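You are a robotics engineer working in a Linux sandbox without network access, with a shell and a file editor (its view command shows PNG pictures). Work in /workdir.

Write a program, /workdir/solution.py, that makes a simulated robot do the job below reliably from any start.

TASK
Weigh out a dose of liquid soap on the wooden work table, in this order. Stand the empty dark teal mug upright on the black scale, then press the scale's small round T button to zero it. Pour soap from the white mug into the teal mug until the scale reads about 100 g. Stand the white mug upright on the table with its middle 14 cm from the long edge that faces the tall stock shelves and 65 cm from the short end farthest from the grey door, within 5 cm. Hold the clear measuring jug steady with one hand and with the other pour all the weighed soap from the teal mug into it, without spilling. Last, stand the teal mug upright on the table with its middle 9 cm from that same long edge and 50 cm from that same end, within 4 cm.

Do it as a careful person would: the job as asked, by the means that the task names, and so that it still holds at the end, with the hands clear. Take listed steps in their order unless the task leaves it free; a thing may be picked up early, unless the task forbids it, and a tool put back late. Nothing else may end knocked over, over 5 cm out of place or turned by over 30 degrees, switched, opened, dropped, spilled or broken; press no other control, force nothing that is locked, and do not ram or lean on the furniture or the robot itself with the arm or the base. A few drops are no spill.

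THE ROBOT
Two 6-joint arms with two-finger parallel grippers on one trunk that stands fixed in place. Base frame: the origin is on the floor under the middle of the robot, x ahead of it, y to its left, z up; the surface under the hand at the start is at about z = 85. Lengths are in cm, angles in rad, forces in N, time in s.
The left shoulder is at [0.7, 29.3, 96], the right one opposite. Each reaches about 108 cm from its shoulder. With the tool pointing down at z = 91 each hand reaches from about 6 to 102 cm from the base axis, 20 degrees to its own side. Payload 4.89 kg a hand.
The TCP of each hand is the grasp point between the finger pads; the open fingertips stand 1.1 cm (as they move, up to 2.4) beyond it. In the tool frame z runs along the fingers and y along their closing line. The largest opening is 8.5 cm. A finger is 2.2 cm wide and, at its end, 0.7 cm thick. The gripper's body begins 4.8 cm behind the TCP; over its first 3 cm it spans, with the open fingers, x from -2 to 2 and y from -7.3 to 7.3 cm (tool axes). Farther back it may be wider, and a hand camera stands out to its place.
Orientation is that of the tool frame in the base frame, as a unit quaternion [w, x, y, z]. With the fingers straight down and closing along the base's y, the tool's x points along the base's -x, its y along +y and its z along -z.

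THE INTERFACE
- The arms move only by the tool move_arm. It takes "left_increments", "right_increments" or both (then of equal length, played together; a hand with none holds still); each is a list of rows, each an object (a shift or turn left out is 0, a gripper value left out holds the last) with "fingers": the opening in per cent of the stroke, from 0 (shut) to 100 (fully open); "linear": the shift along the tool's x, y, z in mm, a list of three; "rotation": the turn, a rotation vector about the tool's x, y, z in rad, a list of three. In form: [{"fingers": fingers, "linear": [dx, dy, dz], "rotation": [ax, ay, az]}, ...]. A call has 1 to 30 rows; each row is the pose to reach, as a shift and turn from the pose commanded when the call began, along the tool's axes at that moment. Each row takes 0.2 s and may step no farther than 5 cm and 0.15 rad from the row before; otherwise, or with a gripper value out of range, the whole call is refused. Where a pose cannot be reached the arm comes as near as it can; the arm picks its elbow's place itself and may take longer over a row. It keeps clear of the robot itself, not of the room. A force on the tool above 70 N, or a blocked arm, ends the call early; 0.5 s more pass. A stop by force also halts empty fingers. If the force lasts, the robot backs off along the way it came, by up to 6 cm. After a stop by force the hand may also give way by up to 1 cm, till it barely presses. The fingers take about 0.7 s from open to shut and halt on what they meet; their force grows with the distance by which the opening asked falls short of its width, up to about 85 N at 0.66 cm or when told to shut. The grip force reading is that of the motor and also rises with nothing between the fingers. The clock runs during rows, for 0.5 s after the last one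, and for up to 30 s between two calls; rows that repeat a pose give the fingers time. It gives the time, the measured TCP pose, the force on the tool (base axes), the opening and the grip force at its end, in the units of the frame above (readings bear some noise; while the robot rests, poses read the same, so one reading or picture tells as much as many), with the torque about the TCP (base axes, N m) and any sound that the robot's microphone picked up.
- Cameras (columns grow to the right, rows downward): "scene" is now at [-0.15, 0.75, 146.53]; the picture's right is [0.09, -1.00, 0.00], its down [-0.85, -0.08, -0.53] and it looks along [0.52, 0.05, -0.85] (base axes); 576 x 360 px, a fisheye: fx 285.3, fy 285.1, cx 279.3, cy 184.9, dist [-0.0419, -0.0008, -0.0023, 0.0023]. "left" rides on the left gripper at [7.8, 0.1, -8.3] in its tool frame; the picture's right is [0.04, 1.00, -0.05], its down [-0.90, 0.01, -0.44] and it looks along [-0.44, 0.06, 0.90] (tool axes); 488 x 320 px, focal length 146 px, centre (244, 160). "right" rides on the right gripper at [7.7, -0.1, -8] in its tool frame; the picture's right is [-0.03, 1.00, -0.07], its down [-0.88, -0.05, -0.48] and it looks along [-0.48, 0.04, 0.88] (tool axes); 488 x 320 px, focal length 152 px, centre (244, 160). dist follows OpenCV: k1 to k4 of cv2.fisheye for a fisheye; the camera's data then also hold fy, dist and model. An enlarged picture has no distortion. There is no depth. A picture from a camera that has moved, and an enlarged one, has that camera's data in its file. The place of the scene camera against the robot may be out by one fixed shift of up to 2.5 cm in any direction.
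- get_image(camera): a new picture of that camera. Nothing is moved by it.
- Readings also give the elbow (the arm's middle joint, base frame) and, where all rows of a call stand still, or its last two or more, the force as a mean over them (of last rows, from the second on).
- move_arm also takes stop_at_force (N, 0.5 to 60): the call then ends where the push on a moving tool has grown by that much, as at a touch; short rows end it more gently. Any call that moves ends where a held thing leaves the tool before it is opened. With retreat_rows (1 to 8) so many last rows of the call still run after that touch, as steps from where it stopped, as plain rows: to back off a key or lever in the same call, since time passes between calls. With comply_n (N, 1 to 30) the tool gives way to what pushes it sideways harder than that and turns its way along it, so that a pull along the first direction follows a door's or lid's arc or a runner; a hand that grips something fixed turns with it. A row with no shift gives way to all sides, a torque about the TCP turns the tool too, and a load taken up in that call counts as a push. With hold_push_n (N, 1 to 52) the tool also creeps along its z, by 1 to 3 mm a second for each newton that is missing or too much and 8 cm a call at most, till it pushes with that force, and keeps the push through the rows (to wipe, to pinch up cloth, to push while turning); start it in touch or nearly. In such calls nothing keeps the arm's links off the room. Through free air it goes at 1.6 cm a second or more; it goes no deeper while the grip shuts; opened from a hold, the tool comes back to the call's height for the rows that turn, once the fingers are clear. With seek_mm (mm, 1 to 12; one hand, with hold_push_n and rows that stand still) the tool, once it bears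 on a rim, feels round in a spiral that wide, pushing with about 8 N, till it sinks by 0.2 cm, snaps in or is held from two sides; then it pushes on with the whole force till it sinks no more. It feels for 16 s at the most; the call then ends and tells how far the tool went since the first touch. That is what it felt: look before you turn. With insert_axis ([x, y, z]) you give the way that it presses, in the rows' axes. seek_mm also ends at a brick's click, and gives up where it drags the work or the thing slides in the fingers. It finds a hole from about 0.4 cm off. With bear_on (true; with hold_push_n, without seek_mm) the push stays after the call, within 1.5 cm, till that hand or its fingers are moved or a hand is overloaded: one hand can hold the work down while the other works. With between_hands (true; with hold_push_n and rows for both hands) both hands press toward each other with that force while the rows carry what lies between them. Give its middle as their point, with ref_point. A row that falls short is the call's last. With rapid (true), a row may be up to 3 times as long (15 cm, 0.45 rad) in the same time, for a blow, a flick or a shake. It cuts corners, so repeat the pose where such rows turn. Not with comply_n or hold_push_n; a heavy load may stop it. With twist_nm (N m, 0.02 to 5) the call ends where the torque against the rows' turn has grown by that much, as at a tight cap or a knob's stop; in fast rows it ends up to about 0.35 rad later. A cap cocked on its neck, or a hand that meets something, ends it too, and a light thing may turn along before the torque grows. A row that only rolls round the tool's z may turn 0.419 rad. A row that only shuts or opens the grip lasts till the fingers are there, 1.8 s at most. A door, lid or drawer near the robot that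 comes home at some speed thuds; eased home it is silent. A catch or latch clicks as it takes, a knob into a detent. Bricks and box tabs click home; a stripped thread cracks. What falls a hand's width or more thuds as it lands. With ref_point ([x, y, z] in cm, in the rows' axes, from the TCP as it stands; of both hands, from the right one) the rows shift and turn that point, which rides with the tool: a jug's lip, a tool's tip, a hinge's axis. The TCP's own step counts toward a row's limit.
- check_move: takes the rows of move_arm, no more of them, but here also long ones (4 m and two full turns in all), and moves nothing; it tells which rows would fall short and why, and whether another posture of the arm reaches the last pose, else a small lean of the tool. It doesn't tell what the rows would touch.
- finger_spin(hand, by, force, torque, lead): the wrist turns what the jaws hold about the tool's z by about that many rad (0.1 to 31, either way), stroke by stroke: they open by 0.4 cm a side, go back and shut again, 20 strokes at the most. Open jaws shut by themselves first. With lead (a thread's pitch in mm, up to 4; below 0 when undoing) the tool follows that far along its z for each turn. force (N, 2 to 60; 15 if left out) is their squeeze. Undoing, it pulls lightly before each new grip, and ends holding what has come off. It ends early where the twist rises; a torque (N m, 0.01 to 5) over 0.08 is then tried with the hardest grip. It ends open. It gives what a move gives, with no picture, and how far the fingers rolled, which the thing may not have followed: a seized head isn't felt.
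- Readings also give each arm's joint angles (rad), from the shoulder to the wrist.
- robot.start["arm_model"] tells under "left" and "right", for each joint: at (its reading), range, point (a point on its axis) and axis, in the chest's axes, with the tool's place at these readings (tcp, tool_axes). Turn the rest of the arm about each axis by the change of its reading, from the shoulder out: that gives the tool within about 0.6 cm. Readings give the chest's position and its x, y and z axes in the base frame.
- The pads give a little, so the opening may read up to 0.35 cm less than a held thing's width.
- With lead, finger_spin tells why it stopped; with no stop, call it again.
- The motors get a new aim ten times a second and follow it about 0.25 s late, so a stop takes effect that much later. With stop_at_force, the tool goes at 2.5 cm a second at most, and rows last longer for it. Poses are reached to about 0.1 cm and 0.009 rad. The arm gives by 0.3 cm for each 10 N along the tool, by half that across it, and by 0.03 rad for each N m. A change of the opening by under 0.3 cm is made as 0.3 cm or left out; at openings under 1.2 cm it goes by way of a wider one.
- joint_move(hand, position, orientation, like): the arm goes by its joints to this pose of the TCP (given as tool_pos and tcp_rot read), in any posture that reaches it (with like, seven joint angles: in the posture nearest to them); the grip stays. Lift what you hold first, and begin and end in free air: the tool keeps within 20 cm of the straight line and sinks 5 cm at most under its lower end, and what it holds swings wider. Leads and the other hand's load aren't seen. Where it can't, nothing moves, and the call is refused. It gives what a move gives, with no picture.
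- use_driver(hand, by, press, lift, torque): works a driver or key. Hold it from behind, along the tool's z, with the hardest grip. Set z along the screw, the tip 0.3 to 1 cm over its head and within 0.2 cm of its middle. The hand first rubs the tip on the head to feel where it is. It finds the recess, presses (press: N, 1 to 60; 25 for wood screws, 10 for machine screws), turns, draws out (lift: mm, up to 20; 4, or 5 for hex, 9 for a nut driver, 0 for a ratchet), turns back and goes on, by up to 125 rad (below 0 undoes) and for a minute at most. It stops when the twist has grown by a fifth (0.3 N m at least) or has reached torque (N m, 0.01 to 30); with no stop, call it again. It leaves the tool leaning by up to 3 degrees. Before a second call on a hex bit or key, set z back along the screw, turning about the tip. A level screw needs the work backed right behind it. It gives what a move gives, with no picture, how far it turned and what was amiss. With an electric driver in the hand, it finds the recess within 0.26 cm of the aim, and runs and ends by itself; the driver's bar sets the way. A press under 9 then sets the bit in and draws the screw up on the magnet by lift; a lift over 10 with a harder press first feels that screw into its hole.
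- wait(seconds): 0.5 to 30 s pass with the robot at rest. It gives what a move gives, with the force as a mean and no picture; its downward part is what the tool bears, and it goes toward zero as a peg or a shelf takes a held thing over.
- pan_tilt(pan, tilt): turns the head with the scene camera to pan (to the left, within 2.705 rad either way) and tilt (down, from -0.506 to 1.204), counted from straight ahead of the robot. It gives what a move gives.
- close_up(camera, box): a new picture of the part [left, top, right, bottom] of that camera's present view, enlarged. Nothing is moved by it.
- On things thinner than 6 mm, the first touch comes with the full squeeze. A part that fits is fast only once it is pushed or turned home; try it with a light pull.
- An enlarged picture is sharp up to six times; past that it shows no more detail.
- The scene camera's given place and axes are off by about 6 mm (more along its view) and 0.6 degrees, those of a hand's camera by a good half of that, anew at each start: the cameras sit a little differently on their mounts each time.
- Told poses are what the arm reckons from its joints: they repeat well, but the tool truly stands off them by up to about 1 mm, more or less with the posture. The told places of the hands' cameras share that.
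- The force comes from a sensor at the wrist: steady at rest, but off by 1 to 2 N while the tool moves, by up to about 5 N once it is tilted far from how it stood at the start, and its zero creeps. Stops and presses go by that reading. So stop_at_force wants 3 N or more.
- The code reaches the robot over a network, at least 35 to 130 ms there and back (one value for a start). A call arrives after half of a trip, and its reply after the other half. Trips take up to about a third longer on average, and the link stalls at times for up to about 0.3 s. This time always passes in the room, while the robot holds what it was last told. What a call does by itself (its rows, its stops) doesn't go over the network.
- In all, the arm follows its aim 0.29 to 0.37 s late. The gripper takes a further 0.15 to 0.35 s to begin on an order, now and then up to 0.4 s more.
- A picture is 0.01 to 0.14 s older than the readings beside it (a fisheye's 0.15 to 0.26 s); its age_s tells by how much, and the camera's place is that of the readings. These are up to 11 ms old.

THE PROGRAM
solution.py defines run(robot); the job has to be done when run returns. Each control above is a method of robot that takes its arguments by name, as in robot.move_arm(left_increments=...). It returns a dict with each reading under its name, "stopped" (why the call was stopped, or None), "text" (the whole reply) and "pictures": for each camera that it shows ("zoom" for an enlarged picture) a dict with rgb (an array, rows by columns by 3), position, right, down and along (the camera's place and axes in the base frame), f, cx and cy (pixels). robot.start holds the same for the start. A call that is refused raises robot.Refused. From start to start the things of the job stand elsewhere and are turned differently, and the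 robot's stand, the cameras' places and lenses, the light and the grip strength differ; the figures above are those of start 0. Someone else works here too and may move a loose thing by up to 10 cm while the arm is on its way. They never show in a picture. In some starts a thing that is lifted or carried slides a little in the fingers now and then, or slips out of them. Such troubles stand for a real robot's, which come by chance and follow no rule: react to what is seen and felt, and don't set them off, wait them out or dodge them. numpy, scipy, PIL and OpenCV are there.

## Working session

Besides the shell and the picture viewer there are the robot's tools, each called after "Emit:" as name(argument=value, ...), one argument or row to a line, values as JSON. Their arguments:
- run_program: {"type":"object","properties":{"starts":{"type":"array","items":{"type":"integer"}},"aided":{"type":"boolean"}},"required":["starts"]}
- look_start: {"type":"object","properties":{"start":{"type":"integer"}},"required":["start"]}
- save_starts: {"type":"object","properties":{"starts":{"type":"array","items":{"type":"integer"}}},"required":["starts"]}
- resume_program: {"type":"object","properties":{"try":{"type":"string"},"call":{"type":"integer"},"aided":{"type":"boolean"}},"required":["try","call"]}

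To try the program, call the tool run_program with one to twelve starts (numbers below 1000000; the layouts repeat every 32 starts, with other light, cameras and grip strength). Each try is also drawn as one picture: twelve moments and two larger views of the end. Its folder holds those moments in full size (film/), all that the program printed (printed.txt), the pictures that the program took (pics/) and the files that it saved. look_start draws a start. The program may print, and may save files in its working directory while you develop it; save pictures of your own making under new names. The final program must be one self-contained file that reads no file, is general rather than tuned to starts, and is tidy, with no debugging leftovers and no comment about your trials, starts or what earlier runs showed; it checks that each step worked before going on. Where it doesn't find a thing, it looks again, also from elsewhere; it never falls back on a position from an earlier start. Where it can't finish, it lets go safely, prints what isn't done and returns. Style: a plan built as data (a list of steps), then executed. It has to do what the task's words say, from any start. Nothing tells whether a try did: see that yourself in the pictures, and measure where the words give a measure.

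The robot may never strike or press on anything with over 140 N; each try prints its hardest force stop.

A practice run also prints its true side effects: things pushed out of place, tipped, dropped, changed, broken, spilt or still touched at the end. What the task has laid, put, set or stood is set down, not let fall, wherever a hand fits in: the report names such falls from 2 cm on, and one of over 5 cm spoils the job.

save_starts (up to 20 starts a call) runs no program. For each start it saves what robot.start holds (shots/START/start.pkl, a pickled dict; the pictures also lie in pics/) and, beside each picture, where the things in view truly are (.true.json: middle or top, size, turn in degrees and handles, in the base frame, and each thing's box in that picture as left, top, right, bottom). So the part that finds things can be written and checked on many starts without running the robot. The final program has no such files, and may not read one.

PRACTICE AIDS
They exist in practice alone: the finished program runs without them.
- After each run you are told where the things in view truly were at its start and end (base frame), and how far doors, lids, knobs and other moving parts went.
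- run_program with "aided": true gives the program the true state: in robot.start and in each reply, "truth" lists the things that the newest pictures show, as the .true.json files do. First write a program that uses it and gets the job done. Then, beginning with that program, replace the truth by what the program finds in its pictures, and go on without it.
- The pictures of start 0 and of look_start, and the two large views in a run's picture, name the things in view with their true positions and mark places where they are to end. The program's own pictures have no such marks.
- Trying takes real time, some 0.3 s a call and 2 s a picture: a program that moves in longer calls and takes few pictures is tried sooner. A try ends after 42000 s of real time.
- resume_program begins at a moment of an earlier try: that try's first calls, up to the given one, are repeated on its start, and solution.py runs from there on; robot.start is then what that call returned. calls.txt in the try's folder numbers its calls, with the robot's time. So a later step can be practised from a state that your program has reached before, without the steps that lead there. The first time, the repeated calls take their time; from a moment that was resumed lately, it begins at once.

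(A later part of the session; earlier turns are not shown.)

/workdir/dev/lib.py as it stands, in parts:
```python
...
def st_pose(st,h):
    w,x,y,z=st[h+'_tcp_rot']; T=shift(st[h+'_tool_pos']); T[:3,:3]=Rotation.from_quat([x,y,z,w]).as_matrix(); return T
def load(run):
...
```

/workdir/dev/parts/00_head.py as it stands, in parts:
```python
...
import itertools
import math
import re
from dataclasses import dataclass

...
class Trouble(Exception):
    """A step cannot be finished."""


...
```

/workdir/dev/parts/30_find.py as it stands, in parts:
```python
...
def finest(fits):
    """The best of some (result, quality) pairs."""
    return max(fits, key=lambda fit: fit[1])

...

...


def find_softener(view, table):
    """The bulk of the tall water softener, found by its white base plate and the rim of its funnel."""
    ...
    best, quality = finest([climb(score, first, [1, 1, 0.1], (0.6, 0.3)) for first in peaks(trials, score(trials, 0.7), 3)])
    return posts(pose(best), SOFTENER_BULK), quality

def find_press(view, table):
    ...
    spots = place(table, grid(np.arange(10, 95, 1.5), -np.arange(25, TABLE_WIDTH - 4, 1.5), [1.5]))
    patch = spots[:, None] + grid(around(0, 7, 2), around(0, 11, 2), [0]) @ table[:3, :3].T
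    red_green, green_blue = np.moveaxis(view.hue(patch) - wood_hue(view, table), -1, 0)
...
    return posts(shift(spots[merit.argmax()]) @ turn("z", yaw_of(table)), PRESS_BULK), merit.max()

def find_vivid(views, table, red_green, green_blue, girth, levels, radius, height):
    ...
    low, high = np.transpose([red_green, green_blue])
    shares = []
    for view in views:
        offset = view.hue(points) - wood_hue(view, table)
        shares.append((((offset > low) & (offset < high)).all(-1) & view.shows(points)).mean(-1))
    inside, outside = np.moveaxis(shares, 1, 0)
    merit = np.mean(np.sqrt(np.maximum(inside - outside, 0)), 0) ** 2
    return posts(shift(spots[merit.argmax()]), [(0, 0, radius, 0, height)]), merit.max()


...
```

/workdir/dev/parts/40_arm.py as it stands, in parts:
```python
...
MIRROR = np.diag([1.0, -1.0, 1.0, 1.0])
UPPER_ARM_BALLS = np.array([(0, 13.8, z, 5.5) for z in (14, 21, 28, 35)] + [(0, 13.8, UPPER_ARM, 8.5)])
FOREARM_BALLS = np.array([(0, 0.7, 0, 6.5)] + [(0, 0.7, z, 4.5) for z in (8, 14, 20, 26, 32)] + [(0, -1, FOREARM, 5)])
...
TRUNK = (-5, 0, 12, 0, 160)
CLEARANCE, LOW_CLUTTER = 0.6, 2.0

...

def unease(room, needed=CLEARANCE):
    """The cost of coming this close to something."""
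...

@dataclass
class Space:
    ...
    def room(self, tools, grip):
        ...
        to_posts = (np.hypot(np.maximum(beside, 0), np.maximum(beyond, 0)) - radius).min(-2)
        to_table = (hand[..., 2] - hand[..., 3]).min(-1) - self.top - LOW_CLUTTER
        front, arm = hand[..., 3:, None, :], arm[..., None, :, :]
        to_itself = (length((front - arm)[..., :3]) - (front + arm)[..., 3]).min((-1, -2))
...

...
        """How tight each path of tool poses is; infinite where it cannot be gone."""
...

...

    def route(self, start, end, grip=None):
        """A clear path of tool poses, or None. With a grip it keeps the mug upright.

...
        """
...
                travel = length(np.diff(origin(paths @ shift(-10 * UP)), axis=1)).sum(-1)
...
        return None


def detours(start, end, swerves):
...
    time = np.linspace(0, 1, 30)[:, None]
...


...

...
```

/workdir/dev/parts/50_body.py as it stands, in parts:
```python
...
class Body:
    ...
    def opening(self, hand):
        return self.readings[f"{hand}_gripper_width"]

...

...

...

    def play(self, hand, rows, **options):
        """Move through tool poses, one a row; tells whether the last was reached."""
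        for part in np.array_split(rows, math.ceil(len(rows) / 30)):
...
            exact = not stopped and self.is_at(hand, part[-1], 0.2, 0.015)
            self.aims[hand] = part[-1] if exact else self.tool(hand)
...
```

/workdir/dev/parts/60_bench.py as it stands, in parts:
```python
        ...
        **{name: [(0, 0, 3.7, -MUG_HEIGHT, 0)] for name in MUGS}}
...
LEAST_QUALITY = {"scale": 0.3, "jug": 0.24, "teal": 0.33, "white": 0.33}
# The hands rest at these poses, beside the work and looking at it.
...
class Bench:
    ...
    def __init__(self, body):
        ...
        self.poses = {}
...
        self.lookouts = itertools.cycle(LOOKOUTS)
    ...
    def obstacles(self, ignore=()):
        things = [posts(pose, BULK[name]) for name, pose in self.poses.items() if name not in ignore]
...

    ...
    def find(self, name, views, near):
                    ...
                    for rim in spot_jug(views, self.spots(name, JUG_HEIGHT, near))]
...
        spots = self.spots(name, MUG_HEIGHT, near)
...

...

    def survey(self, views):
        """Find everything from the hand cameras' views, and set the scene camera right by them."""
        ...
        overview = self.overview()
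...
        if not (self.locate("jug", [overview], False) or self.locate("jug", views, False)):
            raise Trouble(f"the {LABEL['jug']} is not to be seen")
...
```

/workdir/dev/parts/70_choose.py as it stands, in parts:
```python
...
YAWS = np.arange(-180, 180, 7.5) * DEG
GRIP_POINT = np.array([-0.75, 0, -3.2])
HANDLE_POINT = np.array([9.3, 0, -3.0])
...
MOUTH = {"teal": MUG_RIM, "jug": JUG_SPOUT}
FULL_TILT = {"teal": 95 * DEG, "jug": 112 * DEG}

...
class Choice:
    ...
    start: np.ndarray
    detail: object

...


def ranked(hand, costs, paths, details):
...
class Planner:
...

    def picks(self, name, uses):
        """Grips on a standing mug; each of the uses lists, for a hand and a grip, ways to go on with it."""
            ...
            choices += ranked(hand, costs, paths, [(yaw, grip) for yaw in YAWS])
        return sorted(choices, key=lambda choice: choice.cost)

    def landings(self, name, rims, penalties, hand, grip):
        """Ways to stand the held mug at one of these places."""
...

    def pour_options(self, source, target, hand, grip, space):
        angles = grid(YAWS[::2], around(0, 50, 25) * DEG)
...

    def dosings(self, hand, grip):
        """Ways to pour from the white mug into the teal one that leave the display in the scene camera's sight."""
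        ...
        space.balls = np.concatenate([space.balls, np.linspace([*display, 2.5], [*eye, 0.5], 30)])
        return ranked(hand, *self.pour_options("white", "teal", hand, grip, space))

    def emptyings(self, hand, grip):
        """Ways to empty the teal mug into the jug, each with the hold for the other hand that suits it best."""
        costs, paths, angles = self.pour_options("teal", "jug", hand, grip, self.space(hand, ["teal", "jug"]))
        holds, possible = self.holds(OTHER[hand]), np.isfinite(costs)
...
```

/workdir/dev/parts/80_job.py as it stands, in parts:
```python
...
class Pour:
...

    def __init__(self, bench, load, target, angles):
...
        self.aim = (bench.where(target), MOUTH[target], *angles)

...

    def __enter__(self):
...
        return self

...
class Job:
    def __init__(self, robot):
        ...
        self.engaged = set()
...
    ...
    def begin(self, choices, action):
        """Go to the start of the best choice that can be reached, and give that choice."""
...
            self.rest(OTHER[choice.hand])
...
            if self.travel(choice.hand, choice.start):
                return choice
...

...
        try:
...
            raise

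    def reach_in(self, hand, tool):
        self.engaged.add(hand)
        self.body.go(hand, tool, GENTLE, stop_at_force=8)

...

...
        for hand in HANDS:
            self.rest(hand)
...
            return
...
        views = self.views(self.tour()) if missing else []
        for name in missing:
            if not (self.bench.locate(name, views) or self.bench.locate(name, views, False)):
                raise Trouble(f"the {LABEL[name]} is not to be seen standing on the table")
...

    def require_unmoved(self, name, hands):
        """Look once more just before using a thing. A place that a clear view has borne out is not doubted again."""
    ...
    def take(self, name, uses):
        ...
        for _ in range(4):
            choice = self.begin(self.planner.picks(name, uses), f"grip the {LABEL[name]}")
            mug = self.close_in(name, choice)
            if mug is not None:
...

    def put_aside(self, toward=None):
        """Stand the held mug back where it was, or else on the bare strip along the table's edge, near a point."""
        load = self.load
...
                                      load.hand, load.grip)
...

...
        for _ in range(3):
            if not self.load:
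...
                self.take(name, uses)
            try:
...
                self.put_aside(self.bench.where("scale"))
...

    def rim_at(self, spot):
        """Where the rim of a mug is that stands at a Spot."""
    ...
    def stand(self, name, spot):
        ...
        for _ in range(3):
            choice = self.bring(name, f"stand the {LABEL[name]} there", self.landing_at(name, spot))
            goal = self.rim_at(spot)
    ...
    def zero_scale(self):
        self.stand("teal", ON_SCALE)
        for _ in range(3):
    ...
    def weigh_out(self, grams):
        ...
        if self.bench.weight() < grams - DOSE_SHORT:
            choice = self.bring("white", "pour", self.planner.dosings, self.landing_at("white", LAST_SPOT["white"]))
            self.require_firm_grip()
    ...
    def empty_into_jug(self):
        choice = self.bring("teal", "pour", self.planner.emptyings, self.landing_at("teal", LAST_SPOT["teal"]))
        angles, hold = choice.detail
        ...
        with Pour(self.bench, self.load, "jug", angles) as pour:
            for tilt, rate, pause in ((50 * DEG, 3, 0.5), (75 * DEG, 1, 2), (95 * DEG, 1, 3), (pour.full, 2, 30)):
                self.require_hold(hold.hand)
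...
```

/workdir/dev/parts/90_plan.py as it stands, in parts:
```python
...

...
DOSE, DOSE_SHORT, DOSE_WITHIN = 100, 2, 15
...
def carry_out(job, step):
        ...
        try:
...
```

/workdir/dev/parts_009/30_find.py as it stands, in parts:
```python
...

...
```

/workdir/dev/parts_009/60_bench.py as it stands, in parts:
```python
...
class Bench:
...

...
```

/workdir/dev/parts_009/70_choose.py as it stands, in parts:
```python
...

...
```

View /workdir/pics/a.png

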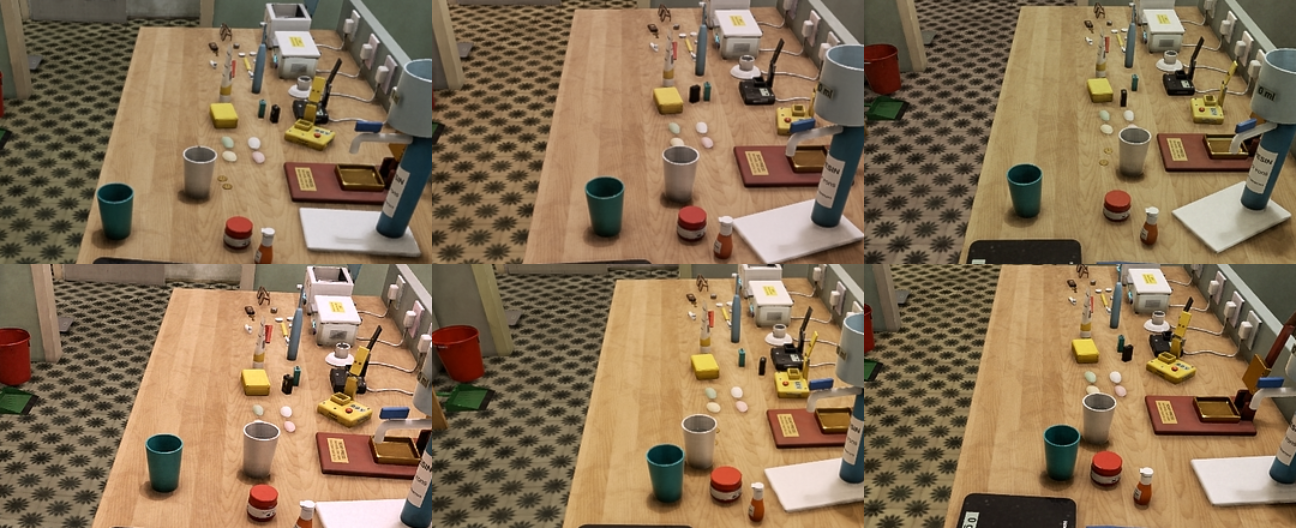

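```bash
cd /workdir && python - <<'E'
import sys; sys.path.insert(0,'dev')
from ed import *
if 'def bring' not in open('dev/parts/80_job.py').read():
    sub('30','((red_green > 0.15) & (green_blue < -0.1))','((red_green > 0.12) & (red_green < 0.45) & (green_blue < -0.04))')
    span('30','def find_bystanders(',None,'''def find_bystanders(overview, views, table):
    """The bulk of the other things that the arms have to avoid, each with the quality of its fit."""
    views = [overview] + views
    return {"softener": find_softener(overview, table),
            "press": find_press(overview, table),
            "jar": find_vivid(views, table, (0.42, 2.5), (-0.5, 0.07), 2.2, [4.6], 3.2, 5.8),
            "bottle": find_vivid(views, table, (0.18, 2.5), (0.07, 1.5), 0.9, [1.5, 2.5, 3.5, 4.5], 2.4, 9.5)}


''')
    # arms
    sub('40','[(0, 13.8, UPPER_ARM, 7)]','[(0, 13.8, UPPER_ARM, 8.5)]')
    span('40','    def cost(self, paths',None,'''    def cost(self, paths, grip=None):
        """How tight each path of tool poses is; infinite where it cannot be gone."""
        return np.where(self.jumps(paths), np.inf, unease(self.room(paths, grip).min(1)).sum(-1))

    def jumps(self, paths):
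        return np.abs(np.diff(solve_arm(self.hand, paths), axis=1)).max((1, 2)) > 0.9

    def route(self, start, end, grip=None):
        """A clear path of tool poses, or None. With a grip it keeps the mug upright.

        Plain bulges of the direct way are tried first, then random changes of those that lack the least room.
        """
        family = Swings(self.hand, start, end) if grip is None else Carries(self.hand, start, end, grip)
        needed = np.minimum(CLEARANCE, self.room(np.array([start, end]), grip).min(0) - 0.2)
        swerves, chance = np.stack([family.bulges, 0 * family.bulges], 1), np.random.default_rng(0)
        for boldness in (1, 1, 0.7, 0.7, 0.5, 0.3, 0):
            paths = family.tools(detours(*family.ends, swerves))
            room = self.room(paths, grip).min(1)
            lack = np.maximum(needed - room, 0).sum(-1) + 99 * self.jumps(paths)
            if lack.min() == 0:
                travel = length(np.diff(origin(paths @ shift(-10 * UP)), axis=1)).sum(-1)
                return paths[np.argmin(lack + unease(room, needed).sum(-1) + 0.002 * travel)]
            swerves = np.repeat(swerves[np.argsort(lack)[:8]], 20, 0)
            swerves = swerves + boldness * family.spread * chance.normal(size=swerves.shape)
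        return None


def detours(start, end, swerves):
    """Curves from one list of values to another; each swerve is a pair of a bulge and an S-bend."""
    time = np.linspace(0, 1, 30)[:, None]
    return start + (end - start) * time * time * (3 - 2 * time) + np.sin(math.pi * time * [1, 2]) * [1, 0.6] @ swerves


class Swings:
    """Ways for an empty hand, in terms of the joint angles."""
    spread = np.array([0.2, 0.15, 0.2, 0.3, 0.3, 0.3])
    bulges = np.array([(swing, lean, bend, lean + bend, 0, 0) for swing, lean, bend
                       in grid([0, -0.25, -0.5, 0.2], [0, -0.1, -0.2, -0.35, -0.5], [0, -0.3])])

    def __init__(self, hand, start, end):
        self.hand, self.ends = hand, solve_arm(hand, np.array([start, end]))

    def tools(self, curves):
        return sided(self.hand, link_frames(curves)[3])


class Carries:
    """Ways for a held mug, in terms of its place and yaw. It turns that way round which keeps the wrist off its stop."""
    spread = np.array([8, 8, 4, 0.4])
    bulges = grid([0, -10, 10], [0, -10, 10], [0, 4, 8, 14, 20], [0, -0.35, 0.35])

    def __init__(self, hand, start, end, grip):
        tools = np.array([start, end])
        mugs = tools @ np.linalg.inv(grip)
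        arm_yaws = solve_arm(hand, tools)[:, 0] * (-1 if hand == "left" else 1)
        self.grip = grip
        self.ends = np.column_stack([origin(mugs), arm_yaws + (yaw_of(mugs) - arm_yaws) % (2 * math.pi)])

    def tools(self, curves):
        x, y, z, yaw = np.moveaxis(curves, -1, 0)
        return shift(vec(x, y, np.maximum(z, self.ends[:, 2].min()))) @ turn("z", yaw) @ self.grip


''')
    # body
    span('50','    def play(self','            exact = not stopped','''    def increments(self, hand, rows):
        return {f"{hand}_increments": [{"linear": (10 * origin(step)).tolist(), "rotation": rotvec(step).tolist()}
                                       for step in np.linalg.inv(self.aims[hand]) @ rows]}

    def can_play(self, hand, rows):
        """Whether the robot itself finds that it reaches all these tool poses."""
        return not re.search(r"fall short: row", self.call("check_move", **self.increments(hand, rows))["text"])

    def play(self, hand, rows, **options):
        """Move through tool poses, one a row; tells whether the last was reached."""
        for part in np.array_split(rows, math.ceil(len(rows) / 30)):
            stopped = self.call("move_arm", **self.increments(hand, part), **options)["stopped"]
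''')
    sub('00','import math\n','import math\nimport re\n')
    # bench
    sub('60','self.bystanders = np.empty((0, 5))','self.bystanders = {}')
    sub('60','return np.concatenate([[TRUNK], self.bystanders] + things)','return np.concatenate([[TRUNK], posts(self.table, BACK_BOARD), *self.bystanders.values(), *things])')
    sub('60','LEAST_QUALITY =','BACK_BOARD = [(x, -TABLE_WIDTH - 18, 20, 0, 20) for x in range(40, 90, 15)]\nLEAST_QUALITY =')
    sub('60','            return max(fits, key=lambda fit: fit[1])','            return finest(fits)')
    sub('60','''        self.bystanders = find_bystanders(views + [overview], table)
''','''        self.note_bystanders(overview, views)
''')
    sub('60','''    def survey(self, views):''','''    def note_bystanders(self, overview, views):
        for name, (bulk, quality) in find_bystanders(overview, views, self.table).items():
            if quality > (0.45 if name == "softener" else 0.2) or name not in self.bystanders:
                self.bystanders[name] = bulk

    def survey(self, views):''')
    sub('70','"jug": 122 * DEG','"jug": 112 * DEG')
    # job
    sub('80','''    def __init__(self, bench, load, target, angles):
        self.body, self.load, self.tilt = bench.body, load, 0.0
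''','''    def __init__(self, bench, load, target, angles):
        self.body, self.load, self.tilt, self.full = bench.body, load, 0.0, FULL_TILT[target]
''')
    sub('80','''    def __enter__(self):
''','''    def __enter__(self):
        if not self.body.can_play(self.load.hand, self.path(np.linspace(0, self.full, 20))):
            raise Trouble("the arm cannot tip the mug all the way from here")
''')
    sub('80','''        self.looked, self.doubted = {}, {}
''','''        self.looked, self.doubted = {}, {}
        self.begun, self.failed = [], []
''')
    sub('80','''        """Go to the start of the best choice that can be reached, and give that choice."""
        for choice in choices[:4] + choices[4:60:4]:
            self.rest(OTHER[choice.hand])
            if self.travel(choice.hand, choice.start):
                return choice
        raise Trouble(f"there is no clear way to {action}")
''','''        """Go to the start of the best choice that can be reached, and give that choice."""
        choices = sorted(choices, key=lambda choice: choice.cost + sum(map(choice.resembles, self.failed)))
        for choice in choices[:3] + choices[3:40:5]:
            self.rest(OTHER[choice.hand])
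            self.begun.append(choice)
            if self.travel(choice.hand, choice.start):
                return choice
        raise NoWay(f"there is no clear way to {action}")

    def attempt(self, step):
        """Carry out a step. If it fails, the choices made on the way count as worse from then on."""
        self.begun = []
        try:
            step.action(self, *step.arguments)
        except Trouble:
            self.failed += self.begun
            raise
''')
    sub('70','''    detail: object

''','''    detail: object

    def resembles(self, other):
        change = np.linalg.inv(self.start) @ other.start
        return self.hand == other.hand and length(origin(change)) < 4 and length(rotvec(change)) < 18 * DEG

''')
    sub('00','''    """A step cannot be finished."""

''','''    """A step cannot be finished."""


class NoWay(Trouble):
    """An arm has no clear way to where it is needed."""

''')
    sub('90','step.action(job, *step.arguments)','job.attempt(step)')
    span('80','    def look_for(self','    def require_unmoved','''    def look_round(self):
        """With both hands empty, make sure where everything is now."""
        for hand in HANDS:
            self.rest(hand)
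        if self.last_look == self.body.readings["time_s"]:
            return
        self.bench.note_bystanders(self.bench.overview(), [self.body.look(hand) for hand in HANDS])
        missing = [name for name in LABEL if not self.bench.glance(name)]
        views = self.views(self.tour()) if missing else []
        for name in missing:
            if not (self.bench.locate(name, views) or self.bench.locate(name, views, False)):
                raise Trouble(f"the {LABEL[name]} is not to be seen standing on the table")
        self.last_look = self.body.readings["time_s"]

''')
    sub('80','self.looked, self.doubted = {}, {}','self.last_look, self.doubted = None, {}')
    span('80','    def put_aside(self','    def rim_at(','''    def put_aside(self, toward=None):
        """Stand the held mug back where it was, or else on the bare strip along the table's edge, near a point."""
        load = self.load
        rims = place(self.bench.table, grid(np.arange(46, 64, 4), [-7, -12, -17, -22], [MUG_HEIGHT]))
        rims = rims[apart(rims, self.rim_at(LAST_SPOT[load.name])) > LAST_SPOT[load.name].within + 2]
        back = self.planner.landings(load.name, load.home[None], [0], load.hand, load.grip) if toward is None else []
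        aside = self.planner.landings(load.name, rims, 1 + 0.05 * apart(rims, load.home if toward is None else toward),
                                      load.hand, load.grip)
        self.set_down(self.begin(back[:8] + aside, f"put the {LABEL[load.name]} down").detail)

    def bring(self, name, action, *uses):
        """Begin the first of its uses with a mug. Where that needs another grip or hand, it goes by way of the table."""
        for _ in range(3):
            if not self.load:
                self.look_round()
                self.take(name, uses)
            try:
                return self.begin(uses[0](self.load.hand, self.load.grip), action)
            except NoWay:
                self.put_aside(self.bench.where("scale"))
        raise Trouble(f"neither hand has a way to {action}")

''')
    sub('80','self.look_for(name)','self.look_round()'); sub('80','self.look_for(*LABEL)\n        self.stand','self.stand')
    sub('80','''self.begin(self.ways(name, self.landing_at(name, spot)), f"stand the {LABEL[name]} there")''','''self.bring(name, f"stand the {LABEL[name]} there", self.landing_at(name, spot))''')
    sub('80','''self.begin(self.ways("white", self.planner.dosings, self.landing_at("white", next_spot)), "pour")''','''self.bring("white", "pour", self.planner.dosings, self.landing_at("white", LAST_SPOT["white"]))''')
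    sub('80','''self.begin(self.ways("teal", self.planner.emptyings, self.landing_at("teal", next_spot)), "pour")''','''self.bring("teal", "pour", self.planner.emptyings, self.landing_at("teal", LAST_SPOT["teal"]))''')
    sub('80','grams, next_spot)','grams)'); sub('80','(self, next_spot)','(self)')
    sub('80','(FULL_TILT["jug"], 2, 20)','(pour.full, 2, 30)')
    sub('90','ON_SCALE, WHITE_SPOT, TEAL_SPOT = Spot(4), Spot(5, 14, 65), Spot(4, 9, 50)','ON_SCALE = Spot(within=4)\nLAST_SPOT = {"white": Spot(within=5, from_edge=14, from_end=65), "teal": Spot(within=4, from_edge=9, from_end=50)}')
    sub('90','(DOSE, WHITE_SPOT)','(DOSE,)'); sub('90',', (TEAL_SPOT,))',')'); sub('90','WHITE_SPOT','LAST_SPOT["white"]'); sub('90','TEAL_SPOT','LAST_SPOT["teal"]')
E
sed -i "s/by=j.bench.bystanders/by=dict(j.bench.bystanders)/; s/^_wrap(None, 'find_softener'.*/_wrap(None, 'find_bystanders', lambda r, *a: _say('  others', *[f'{n} {b[0, :2].round(1)} {q:.2f}' for n, (b, q) in r.items()]))/; s/^_wrap(None, 'find_vivid'.*/_wrap(Body, 'can_play', lambda r, b, *a: _say('  check', r, b.readings['text'][:200]))/" dev/shim.py
cat > dev/t_plan.py <<'E'
import sys; sys.path.insert(0,'dev')
import lib
from lib import *
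cv2.setNumThreads(1)
START=pickle.load(open('shots/1/start.pkl','rb'))
class Fake:
    class Refused(Exception): pass
    def __init__(s):
        s.start=START; s.T={h:st_pose(s.start,h) for h in HANDS}; s.w={h:8.5 for h in HANDS}; s.t=0; s.n=0
    def reply(s):
        r={'stopped':None,'time_s':s.t,'text':''}; s.n+=1
        for h in HANDS: r.update({h+'_tool_pos':origin(s.T[h]),h+'_tcp_rot':np.roll(Rotation.from_matrix(s.T[h][:3,:3]).as_quat(),1),h+'_gripper_width':s.w[h]})
        return r
    def wait(s,seconds): s.t+=seconds; return s.reply()
    def check_move(s,**k): return s.reply()
    def move_arm(s,**k):
        for h in HANDS:
            B=s.T[h]
            for r in k.get(h+'_increments',[]):
                D=shift(np.array(r.get('linear',[0,0,0]))/10); D[:3,:3]=Rotation.from_rotvec(r.get('rotation',[0,0,0])).as_matrix(); d=np.linalg.inv(s.T[h])@B@D
                assert length(origin(d))<5 and length(rotvec(d))<.15; s.T[h]=B@D; s.t+=.2
                if 'fingers' in r: s.w[h]={100:8.5,60:6.9,18:2.2,0:0}[r['fingers']]
        s.t+=.5; r=s.reply()
        if k.get('stop_at_force') not in(None,8): r['stopped']='touch'
        return r
def layout(b,n):
    u=np.random.default_rng(n).uniform
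    tb=table_pose(u(25,37),u(9,32),u(84,86.3),u(-7,7)*DEG); at=lambda x,y,z,a=0: tb@shift([x,y,z])@turn('z',a*DEG)
    while True:
        t,w=np.array([u(47,61),u(-24,-3)]),np.array([u(61,77),u(-43,-15)])
        if length(t-w)>12 and length(w-[50,-31.3])>10 and length(t-[50,-31.3])>9 and length(w-[65,-14])>7 and (w[1]>-40 or w[0]<63): break
    b.table=tb; b.poses={'scale':at(u(31,34),u(-14,-12),1.8,180+u(-6,6)),'jug':at(u(9,13),u(-19,-6),14.5,u(-180,180))@shift([-1.35,0,0]),'teal':shift(origin(at(*t,9.8))),'white':shift(origin(at(*w,9.8)))}
    b.bystanders={'softener':posts(at(u(46,56),u(-63,-50),1,u(-50,50)),[(0,-5.3,3.2,0,24),(0,-5.3,5.2,22,33),(0,1,2.2,19,23),(0,4.2,2.8,19,24),(0,6,2,16,22)]),
      'press':posts(at(72,-56,1.5),lib.PRESS_BULK),'jar':posts(at(50,-31.3,0),[(0,0,3.2,0,5.8)]),'bottle':posts(at(43,-37.5,0),[(0,0,2.4,0,9.5)])}
def play(n,verbose=True):
    job=Job(Fake()); b=job.bench; out=[]
    b.glance=b.still_there=lambda *a:True; b.inspect_mug=b.note_bystanders=b.overview=job.body.look=lambda *a:None
    lib.fit_held=lambda v,m,u:(m,1); lib.refine_scale=lambda v,g:(g,1); lib.soap_level=lambda *a:0
    st={'g':0}
    def dose(pour,g): pour.tip(72*DEG,3*DEG); st['g']=100
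    job.dose=dose; b.weight=lambda:st['g']
    for h in HANDS: job.rest(h)
    layout(b,n); first=dict(b.poses)
    old=job.begin
    def begin(ch,act):
        c=old(ch,act); z=c.start[:3,2]; d=c.detail
        extra=f" tw{(d[0] if isinstance(d,tuple) else d)[1]/DEG:.0f}" if act=='pour' else ''
        out.append(f"{act.split()[0]}:{c.hand[0]} y{math.atan2(z[1],z[0])/DEG:.0f} p{-math.asin(z[2])/DEG:.0f}{extra} c{c.cost:.1f}"+(f"#{[x is c for x in ch].index(True)}" if c is not ch[0] else '')); return c
    job.begin=begin; t=time.time(); msgs=[]; lib.print=lambda m:msgs.append(m.split(': ')[-1])
    ok=all(carry_out(job,s) for s in PLAN[1:])
    print(n,ok,'puts',sum(o.startswith('put') for o in out),'cpu',round(time.time()-t),'maxc',max(float(o.split(' c')[1].split('#')[0]) for o in out),*(['white',origin(first['white']).round()[:2],'jug',origin(first['jug']).round()[:2],round(yaw_of(first['jug'])/DEG),set(msgs)] if msgs else []),' | '.join(out) if verbose else '',flush=True)
    return job
if __name__=='__main__':
    for n in eval(sys.argv[1]): play(n,len(sys.argv)>2)
E
python - <<'E'
import sys; sys.path.insert(0,'/workdir/dev')
from ed import *
if 'PRESS_BULK' not in open('/workdir/dev/parts/30_find.py').read():
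    sub('30','''    bulk = [(0, -5.3, 3.2, 0, 24), (0, -5.3, 5.2, 22, 33), (0, 1, 2.2, 19, 23), (0, 4.2, 2.8, 19, 24), (0, 6, 2, 16, 22)]
    return posts(pose(best), bulk)''','''    return posts(pose(best), SOFTENER_BULK)''')
    sub('30','''    bulk = [(0, 4.5, 10, 0, 5), (0, -4.5, 10, 0, 5), (0, -12.5, 5, 0, 28)]
''',''); sub('30','yaw_of(table)), bulk)','yaw_of(table)), PRESS_BULK)')
    sub('30','def find_softener(','''SOFTENER_BULK = [(0, -5.3, 3.2, 0, 24), (0, -5.3, 5.2, 22, 33), (0, 1, 2.2, 19, 23), (0, 4.2, 2.8, 19, 24), (0, 6, 2, 16, 22)]
PRESS_BULK = [(0, -2, 7, 0, 5), (0, -12.5, 5, 0, 28)]


def find_softener(''')
E
sed -i 's/(0.45,2.5),(-0.5,-0.08)/(0.42,2.5),(-0.5,0.07)/; s/(0.22,2.5),(-0.05,1.5),0.9,\[1.5,3,4.5,5.5\]/(0.18,2.5),(0.07,1.5),0.9,[1.5,2.5,3.5,4.5]/; s/for vs in (\[ov\],\[ov,vw(L\[2\]),vw(L\[4\])\])/for vs in ([ov,vw(L[2]),vw(L[4])],)/' dev/t_by.py; python dev/t_by.py; export OMP_NUM_THREADS=1 OPENBLAS_NUM_THREADS=1; timeout 400 python dev/t_plan.py 'range(3)' v
```

```text
009_start0 [0.68 0.41 0.66] [ 72. -64.] 0.5 [0.79 0.78 0.66 0.63] 0.8
009_start10 [0.35 0.25 0.67] [ 70. -64.] 0.58 [0.54 0.78 0.34 0.55] 0.7
009_start2 [0.87 0.86 0.68] [ 70. -59.] 0.43 [0.58 0.96 1.3  0.43] 0.6
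009_start3 [0.95 0.87 0.61] [ 70. -64.] 0.58 [0.97 0.81 0.44 0.47] 0.7
009_start4 [0.46 0.5  0.58] [ 72. -59.] 0.48 [0.35 1.   0.72 0.39] 0.7
009_start5 [0.65 0.49 0.69] [ 71. -64.] 0.61 [0.23 0.87 0.26 0.54] 0.7
009_start6 [1.18 0.93 0.61] [ 70. -59.] 0.45 [0.37 1.   0.37 0.44] 0.7
009_start7 [0.72 0.54 0.65] [ 72. -61.] 0.44 [0.79 0.83 1.12 0.41] 0.7
009_start8 [0.46 0.3  0.62] [ 72. -64.] 0.56 [0.87 0.78 0.64 0.5 ] 0.7
009_start9 [0.03 0.18 0.63] [ 72. -59.] 0.47 [0.81 0.83 1.   0.66] 0.7
010_start10 [0.39 0.36 0.66] [ 70. -64.] 0.6 [0.47 0.78 0.42 0.59] 0.7
010_start11 [0.75 0.58 0.68] [ 70. -64.] 0.53 [1.47 0.6  0.91 0.55] 0.7
010_start12 [0.82 0.81 0.7 ] [ 70. -64.] 0.56 [0.74 0.78 0.59 0.4 ] 0.7
010_start13 [0.98 0.76 0.62] [ 72. -59.] 0.46 [0.47 0.91 1.42 0.55] 0.7
010_start14 [1.06 0.85 0.6 ] [ 70. -64.] 0.58 [1.05 0.7  0.16 0.5 ] 0.7
010_start15 [0.14 0.06 0.65] [ 71. -64.] 0.56 [0.52 0.87 0.51 0.4 ] 0.6
010_start32 [0.19 0.22 0.68] [ 71. -64.] 0.54 [0.65 0.68 1.2  0.58] 0.7
010_start33 [1.31 0.87 0.57] [ 68. -58.] 0.38 [0.26 0.83 0.62 0.65] 0.7
010_start34 [0.4  0.31 0.68] [ 71. -64.] 0.44 [0.42 0.91 0.45 0.5 ] 0.7
010_start35 [0.43 0.42 0.63] [ 72. -64.] 0.56 [1.68 0.83 1.48 0.57] 0.7
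010_start36 [0.23 0.3  0.57] [ 73. -55.] 0.45 [0.96 0.91 0.65 0.41] 0.7
010_start8 [0.43 0.24 0.62] [ 72. -64.] 0.56 [0.87 0.83 0.63 0.51] 0.7
0 True puts 0 cpu 9 maxc 1.6 grip:l y-90 p45 c0.2 | stand:l y-135 p45 c0.0 | press:l y-105 p65 c0.5 | grip:r y30 p65 c0.9 | pour:r y90 p65 tw0 c0.3 | stand:r y45 p65 c0.2 | grip:l y-135 p25 c1.6 | pour:l y175 p25 tw-50 c1.0 | take:r y5 p72 c0.1 | stand:l y-68 p25 c0.2
1 False puts 0 cpu 3 maxc 0.4 white [108.   8.] jug [44. 16.] 110 {'there is no clear way to grip the white mug.'} grip:l y-105 p45 c0.2 | stand:l y-127 p45 c0.0 | press:l y-82 p65 c0.4
2 True puts 0 cpu 10 maxc 1.2 grip:l y-112 p45 c0.2 | stand:l y-142 p45 c0.0 | press:l y-105 p65 c0.5 | grip:r y-68 p45 c0.9 | pour:r y75 p45 tw0 c0.0 | stand:r y-45 p45 c0.2 | grip:r y98 p45 c1.2 | pour:r y155 p45 tw-25 c0.6 | take:l y-120 p20 c0.0 | stand:r y-45 p45 c0.2
```

```bash
cd /workdir && python - <<'E'
import sys; sys.path.insert(0,'dev')
from ed import *
span('30','    patch = spots[:, None] + grid(around(0, 7, 2), around(0, 11, 2), [0])','    return posts(shift(spots[merit.argmax()]) @ turn','''    shares = []
    for across in (around(0, 11, 2), around(16, 3, 2)):
        patch = spots[:, None] + grid(around(0, 7, 2), across, [0]) @ table[:3, :3].T
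        red_green, green_blue = np.moveaxis(view.hue(patch) - wood_hue(view, table), -1, 0)
        shares.append(((red_green > 0.12) & (red_green < 0.45) & (green_blue < -0.04)).mean(-1))
    merit = shares[0] - shares[1]
''')
E
python dev/t_by.py | awk '{print $1,$5,$6,$7,$8}' | tr '\n' ';'; echo
sed -i "s/if length(t-w)>12 and/if length(origin(at(*w,0))[:2])<104 and length(t-w)>12 and/" dev/t_plan.py
export OMP_NUM_THREADS=1 OPENBLAS_NUM_THREADS=1; (timeout 540 python dev/t_plan.py 'range(0,200,2)' v > /tmp/p0.txt 2>&1 &) ; timeout 540 python dev/t_plan.py 'range(1,200,2)' v > /tmp/p1.txt 2>&1; cat /tmp/p[01].txt | wc -l; cat /tmp/p[01].txt | awk '{print $2,$4}' | sort | uniq -c; cat /tmp/p[01].txt | grep -E "False|\{" | cut -c1-420
```

```text
009_start0 [ 72. -64.] 0.5;009_start10 [ 70. -64.] 0.58;009_start2 [ 70. -59.] 0.43;009_start3 [ 70. -64.] 0.58;009_start4 [ 72. -59.] 0.48;009_start5 [ 71. -64.] 0.61;009_start6 [ 70. -59.] 0.45;009_start7 [ 72. -61.] 0.44;009_start8 [ 72. -64.] 0.56;009_start9 [ 72. -59.] 0.47;010_start10 [ 70. -64.] 0.6;010_start11 [ 70. -64.] 0.53;010_start12 ] [ 70. -64.];010_start13 [ 72. -59.] 0.46;010_start14 ] [ 70. -64.];010_start15 [ 71. -64.] 0.56;010_start32 [ 71. -64.] 0.54;010_start33 [ 68. -58.] 0.38;010_start34 [ 71. -64.] 0.44;010_start35 [ 72. -64.] 0.56;010_start36 [ 73. -55.] 0.45;010_start8 [ 72. -64.] 0.56;
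78
      3 False 0
      3 False 12
      1 False 13
     66 True 0
      4 True 1
      1 True 2
28 False puts 12 cpu 50 maxc 6.5 white [96. -4.] jug [46. 22.] 168 {'neither hand has a way to pour.'} grip:l y-105 p45 c0.3 | stand:l y-142 p45 c0.0 | press:l y-120 p65 c0.6 | grip:l y-52 p45 c0.7 | pour:l y-120 p45 tw0 c0.1 | stand:l y-53 p45 c0.2 | grip:l y-120 p45 c6.4 | put:l y-68 p45 c2.2 | grip:l y-68 p45 c6.4 | put:l y-68 p45 c2.2 | grip:l y-68 p45 c6.4 | put:l y-67 p45 c2.2 | grip:l y-90 p45 c6.4#4 | put:l y
40 False puts 13 cpu 69 maxc 6.5 white [ 98. -16.] jug [43. 13.] -171 {'neither hand has a way to pour.'} grip:l y-90 p45 c0.2 | stand:l y-142 p45 c0.0 | press:l y-105 p65 c0.4 | grip:r y-45 p35 c3.8 | pour:r y10 p35 tw-50 c1.2#8 | put:r y-45 p35 c2.6#3 | grip:l y-68 p45 c0.4 | stand:l y-52 p45 c0.2 | grip:l y-105 p45 c6.4 | put:l y-60 p45 c2.1 | grip:l y-60 p45 c6.4 | put:l y-60 p45 c2.1 | grip:l y-60 p45 c6.4 | put
68 False puts 12 cpu 49 maxc 6.5 white [95.  2.] jug [42. 22.] 18 {'neither hand has a way to pour.'} grip:l y-90 p45 c0.2 | stand:l y-142 p45 c0.0 | press:l y-120 p65 c0.6 | grip:l y-68 p45 c0.6 | pour:l y-120 p45 tw0 c0.1 | stand:l y-52 p45 c0.1 | grip:l y-98 p45 c6.5 | put:l y-67 p45 c2.1 | grip:l y-68 p45 c6.4 | put:l y-68 p45 c2.1 | grip:l y-68 p45 c6.4 | put:l y-67 p45 c2.1 | grip:l y-90 p45 c6.5#5 | put:l y-90
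13 False puts 12 cpu 48 maxc 6.6 white [95. -1.] jug [45. 18.] 16 {'neither hand has a way to pour.'} grip:l y-90 p45 c0.2 | stand:l y-135 p45 c0.0 | press:l y-98 p65 c0.4 | grip:l y-68 p45 c0.8 | pour:l y45 p45 tw0 c0.2 | stand:l y-53 p45 c0.2 | grip:l y-90 p45 c6.5 | put:l y-68 p45 c2.1 | grip:l y-60 p45 c6.5 | put:l y-68 p45 c2.1 | grip:l y-60 p45 c6.5 | put:l y-68 p45 c2.1 | grip:l y-82 p45 c6.6#4 | put:l y-90 p4
15 False puts 0 cpu 3 maxc 0.4 white [102. -13.] jug [46. 14.] 153 {'there is no clear way to grip the white mug.'} grip:l y-98 p45 c0.2 | stand:l y-150 p45 c0.0 | press:l y-98 p65 c0.4
45 False puts 0 cpu 3 maxc 0.4 white [102. -12.] jug [42. 11.] 77 {'there is no clear way to grip the white mug.'} grip:l y-90 p45 c0.2 | stand:l y-135 p45 c0.0 | press:l y-82 p65 c0.4
55 True puts 2 cpu 74 maxc 6.5 white [100.  -1.] jug [46. 17.] -1 {'there is no clear way to put the teal mug down.'} grip:l y-112 p45 c0.3 | stand:l y-150 p45 c0.1 | press:l y-98 p65 c0.5 | grip:l y-45 p45 c0.8 | pour:l y-120 p45 tw0 c0.2 | stand:l y-52 p45 c0.1 | grip:l y-142 p45 c6.5 | put:l y-90 p45 c2.1 | grip:l y60 p25 c3.0 | pour:l y-5 p25 tw-50 c1.2 | take:r y179 p72 c0.0 | put:l y53 p25 c2.8#58 | grip:l y-68
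69 False puts 0 cpu 3 maxc 0.7 white [103.  -6.] jug [44. 14.] 83 {'there is no clear way to grip the white mug.'} grip:l y-98 p45 c0.2 | stand:l y-142 p45 c0.0 | press:l y-112 p65 c0.7
```

```bash
cd /workdir && python - <<'E'
import sys; sys.path.insert(0,'dev')
from ed import *
if 'for across in' in open('dev/parts/30_find.py').read():
    span('30','    shares = []\n    for across in','    return posts(shift(spots[merit.argmax()]) @ turn','''    patch = spots[:, None] + grid(around(0, 7, 2), around(0, 11, 2), [0]) @ table[:3, :3].T
    red_green, green_blue = np.moveaxis(view.hue(patch) - wood_hue(view, table), -1, 0)
    merit = ((red_green > 0.12) & (red_green < 0.45) & (green_blue < -0.04)).mean(-1)
''')
E
python - <<'E'
import sys; sys.path.insert(0,'/workdir/dev')
from t_plan import *
for n in (15,45,69):
    b=Bench(None); layout(b,n); pl=Planner(b); print(n,b.where('white'),'soft',b.bystanders['softener'][[0,-1],:2].ravel(), 'tableframe',place(np.linalg.inv(b.table),b.where('white')))
    names=['trunk']+['back']*4+sum([[k]*len(v) for k,v in b.bystanders.items()],[])+['scale']*6+['jug']*3+['teal','table','self','other']+[f'j{i}' for i in range(6)]
    for h in HANDS:
        A=grid(np.arange(-180,180,2.5)*DEG,np.arange(15,80,2.5)*DEG)
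        T=shift(b.where('white'))@turn('z',A[:,0])@tool_pose(GRIP_POINT,0,A[:,1]); P=np.stack([T@BACK,T,HOVER@T],1)
        r=pl.space(h,['white']).room(P,None).min(1); k=np.argsort(-r.min(1))[:3]
        print('  ',h,[((A[i]/DEG).tolist(),[(names[j],float(r[i,j].round(1))) for j in np.argsort(r[i])[:2]]) for i in k])
W=[]
for d in sorted(glob.glob('runs/009*')+glob.glob('runs/010_start1?')+glob.glob('runs/010_start33')):
    L=pickle.load(open(d+'/log.pkl','rb')); p=L[13]; w=origin(p['poses']['white']); W.append(np.r_[w[:2],length(w[:2]),place(np.linalg.inv(p['table']),w)[:2],origin(p['table'])[:2],yaw_of(p['table'])/DEG,origin(p['poses']['jug'])[:2],yaw_of(p['poses']['jug'])/DEG])
print(np.array(W).round().astype(int))
E
```

```text
15 [101.67 -13.41  94.59] soft [ 71.92 -33.54  75.3  -22.76] tableframe [ 72.5  -33.33   9.8 ]
   left [([55.0, 65.0], [('j2', -3.0), ('jug', -2.8)]), ([107.5, 59.99999999999999], [('j2', -3.0), ('jug', -2.8)]), ([59.99999999999999, 70.0], [('j2', -3.0), ('jug', -2.9)])]
   right [([-40.0, 32.5], [('j2', -0.6), ('softener', -0.5)]), ([-37.5, 29.999999999999996], [('softener', -0.7), ('bottle', -0.6)]), ([-40.0, 29.999999999999996], [('bottle', -0.7), ('j2', -0.3)])]
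45 [101.54 -12.33  95.56] soft [ 86.04 -30.56  87.67 -19.38] tableframe [ 66.91 -38.69   9.8 ]
   left [([172.5, 77.5], [('jug', -4.0), ('j2', -3.0)]), ([170.0, 77.5], [('jug', -4.0), ('j2', -3.0)]), ([175.0, 77.5], [('jug', -4.0), ('j2', -3.0)])]
   right [([-14.999999999999998, 40.0], [('bottle', -0.5), ('softener', -0.1)]), ([-17.5, 40.0], [('softener', -0.5), ('softener', -0.2)]), ([-37.5, 32.5], [('softener', -0.5), ('softener', -0.3)])]
69 [103.33  -5.59  95.79] soft [ 84.   -31.41  77.44 -22.21] tableframe [ 69.71 -30.75   9.8 ]
   left [([177.5, 77.5], [('jug', -4.0), ('j2', -3.0)]), ([175.0, 77.5], [('jug', -4.0), ('j2', -3.0)]), ([-180.0, 77.5], [('jug', -4.0), ('j2', -3.0)])]
   right [([-17.5, 35.0], [('bottle', -0.3), ('j2', -0.0)]), ([-14.999999999999998, 35.0], [('softener', -0.5), ('bottle', -0.4)]), ([-14.999999999999998, 37.5], [('softener', -0.8), ('softener', 0.2)])]
[[101 -12 101  68 -23  35  17  -5  44   3 -73]
 [ 92 -24  95  62 -35  32  14  -3  42  -1 178]
 [ 87 -11  88  56 -40  28  24   5  40   7  12]
 [ 92 -15  93  63 -31  29  17  -1  40   1  -4]
 [ 94 -24  97  69 -37  26  15  -1  39   2 146]
 [ 98  -4  98  62 -32  33  23   4  48   9 103]
 [ 89  -8  89  57 -22  34  20  -5  43  13 -76]
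 [101   2 101  68 -25  33  25   2  42  17 -85]
 [ 97 -30 101  65 -39  36  16  -6  44   6  78]
 [ 95  -7  95  63 -30  31  21   1  42  10 -15]
 [ 92 -24  95  62 -36  32  14  -3  42  -1 178]
 [ 93 -14  94  66 -36  26  21   1  37  11 131]
 [ 99 -16 100  75 -21  25  10  -4  36   2   2]
 [ 97 -19  99  64 -31  36  19  -6  45   7   7]
 [ 94  -4  94  60 -30  33  24   2  41   9 -22]
 [ 96  -6  96  63 -28  34  23  -1  43  13  15]
 [ 91   5  91  61 -27  28  26   5  42  11  86]]
```

```bash
cd /workdir && python - <<'E'
import sys; sys.path.insert(0,'dev')
from ed import *
if 'LEAST_ROOM' not in open('dev/parts/40_arm.py').read():
    sub('40','CLEARANCE, LOW_CLUTTER = 0.6, 2.0','CLEARANCE, LEAST_ROOM, LOW_CLUTTER = 0.8, 0.1, 2.0')
    span('40','def unease(','@dataclass','''def unease(room, needed=LEAST_ROOM):
    """The cost of coming this close to something."""
    return np.where(room >= needed, np.exp(-room / 1.5) + 5 * np.maximum(CLEARANCE - room, 0), np.inf)


''')
    sub('40','''        to_table = (hand[..., 2] - hand[..., 3]).min(-1) - self.top - LOW_CLUTTER
''','''        to_table = np.min([(part[..., 2] - part[..., 3]).min(-1) for part in parts[:3]], 0) - self.top - LOW_CLUTTER
''')
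    span('70','    def picks(','    def landings(','''    def picks(self, name, uses, pitches):
        """Grips on a standing mug; each of the uses lists, for a hand and a grip, ways to go on with it."""
        choices, yaws = [], np.arange(-180, 180, 3.75) * DEG
        for hand, pitch in itertools.product(HANDS, pitches):
            grip = tool_pose(GRIP_POINT, 0, pitch)
            tools = shift(self.bench.where(name)) @ turn("z", yaws) @ grip
            paths = np.stack([tools @ BACK, tools, HOVER @ tools], 1)
            costs = self.space(hand, [name]).cost(paths) + 0.5 * abs(pitch - 45 * DEG)
            if not np.isfinite(costs).any():
                continue
            rolls = solve_arm(hand, tools)[:, 5]
            for use, dead_end in zip(uses, (7, 2)):
                ways = use(hand, grip)
                rolling = np.abs(rolls[:, None] - [solve_arm(hand, way.start)[5] for way in ways])
                onward = 0.05 * rolling + 1.5 * (rolling > 2.5) + [way.cost for way in ways]
                costs = costs + np.minimum(onward, dead_end - 1).min(-1, initial=dead_end)
            choices += ranked(hand, costs, paths, [(yaw, grip) for yaw in yaws])
        return choices

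''')
    sub('70','GRIP_POINT =','PITCHES, MORE_PITCHES = np.arange(25, 70, 10) * DEG, np.arange(20, 75, 2.5) * DEG\nTWISTS = {"teal": around(0, 50, 25) * DEG, "jug": around(0, 88, 22) * DEG}\nGRIP_POINT =')
    sub('80','''            choice = self.begin(self.planner.picks(name, uses), f"grip the {LABEL[name]}")
''','''            choices = self.planner.picks(name, uses, PITCHES) or self.planner.picks(name, uses, MORE_PITCHES)
            choice = self.begin(choices, f"grip the {LABEL[name]}")
''')
    sub('70','''        return sorted(choices, key=lambda choice: choice.cost)
''','''        return choices
''')
    span('70','    def pour_options(','    def dosings(','''    def pour_options(self, target, grip, space):
        angles = grid(YAWS[::2], TWISTS[target])
        tilts = np.linspace(0, FULL_TILT[target], 9)
        paths = pour_path(self.bench.where(target), MOUTH[target], angles[:, :1], angles[:, 1:], grip, tilts)
        paths = np.concatenate([shift(4 * UP) @ paths[:, :1], paths], 1)
        return space.cost(paths, grip) + 0.15 * np.abs(angles[:, 1]) + 0.2 * angles[:, 1] ** 4, paths, angles

''')
    sub('70','self.pour_options("white", "teal", hand, grip, space)','self.pour_options("teal", grip, space)')
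    sub('70','self.pour_options("teal", "jug", hand, grip, ','self.pour_options("jug", grip, ')
E
sed -i "s/<104 and/<102.5 and/; s/u(9,32)/u(9,29)/; s/u(61,77),u(-43,-15)/u(55,77),u(-42,-19)/; s/and (w\[1\]>-40 or w\[0\]<63)/and (w[1]>-40 or w[0]<60)/" dev/t_plan.py
export OMP_NUM_THREADS=1 OPENBLAS_NUM_THREADS=1; (timeout 570 python dev/t_plan.py 'range(0,200,2)' v > /tmp/p0.txt 2>&1 &) ; timeout 570 python dev/t_plan.py 'range(1,200,2)' v > /tmp/p1.txt 2>&1; cat /tmp/p[01].txt | wc -l; cat /tmp/p[01].txt | awk '{print $2,$4}' | sort | uniq -c; cat /tmp/p[01].txt | grep -E "False|\{|puts [1-9]" | sed 's/grip:l[^|]*| stand[^|]*| press[^|]*|//' | cut -c1-400; cat /tmp/p[01].txt | grep -o "tw-\?[0-9]* c[0-9.#]* | take" | sed 's/tw-\?//; s/ .*//' | sort | uniq -c
```

```text
95
     89 True 0
      4 True 1
      2 True 2
12 True puts 1 cpu 27 maxc 2.8  grip:r y-60 p35 c2.8#4 | put:r y-45 p35 c2.6#2 | grip:l y-124 p45 c0.6#56 | pour:l y-120 p45 tw0 c0.2 | stand:l y-67 p45 c0.1 | grip:l y-128 p45 c0.8#86 | pour:l y180 p45 tw0 c0.2 | take:r y88 p33 c0.0 | stand:l y-45 p45 c0.3
100 True puts 1 cpu 30 maxc 2.4 white [ 99. -16.] jug [47. 13.] 166 {'there is no clear way to put the teal mug down.'}  grip:r y-30 p55 c1.2#17 | pour:r y105 p55 tw0 c0.3 | stand:r y38 p55 c0.3 | grip:r y79 p25 c2.4#235 | pour:r y89 p25 tw44 c1.0 | take:l y-14 p46 c0.1 | put:r y82 p25 c0.1 | grip:l y-101 p45 c0.5#47 | stand:l y-90 p45 c0.3
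15 True puts 2 cpu 40 maxc 4.8 white [100. -16.] jug [46. 12.] 153 {'there is no clear way to put the teal mug down.'}  grip:r y-49 p35 c4.8 | put:r y-45 p35 c2.7 | grip:l y-109 p35 c0.6#18 | pour:l y-135 p35 tw0 c0.1 | stand:l y-67 p35 c0.1 | grip:r y82 p25 c2.1#284 | pour:r y89 p25 tw44 c0.6 | take:l y-27 p59 c0.0 | put:r y82 p25 c0.2 | grip:l y-116 p45 c0.4#59 | stand:l y-52 p45 c0.2
19 True puts 2 cpu 51 maxc 2.6 white [ 99. -10.] jug [38. 12.] 35 {'there is no clear way to put the teal mug down.'}  grip:r y-38 p35 c2.6 | put:r y-45 p35 c2.5#2 | grip:l y-116 p45 c0.5#51 | pour:l y-120 p45 tw0 c0.1 | stand:l y-67 p45 c0.1 | grip:r y86 p25 c2.1#330 | pour:r y128 p25 tw-22 c0.6 | take:l y-145 p20 c0.1 | put:r y82 p25 c0.1 | grip:l y-109 p45 c0.4#76 | stand:l y-53 p45 c0.2
69 True puts 1 cpu 25 maxc 6.5  grip:r y-26 p45 c6.5 | pour:r y105 p45 tw0 c0.1 | put:r y-37 p45 c2.2 | grip:l y-60 p45 c0.3#49 | stand:l y-53 p45 c0.1 | grip:r y82 p45 c1.2#320 | pour:r y136 p45 tw-44 c0.5 | take:l y-97 p46 c0.0 | stand:r y45 p45 c0.4#2
71 True puts 1 cpu 35 maxc 11.9  grip:l y-52 p45 c0.9#5 | pour:l y-135 p45 tw0 c0.1 | stand:l y-60 p45 c0.1 | grip:r y82 p25 c2.5#300 | pour:r y106 p25 tw-44 c1.1 | take:l y-167 p20 c0.1 | put:r y60 p25 c11.9#18 | grip:l y-71 p45 c0.5#64 | stand:l y-68 p45 c0.2
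     15 0
     53 22
     19 44
      7 66
      1 88
```

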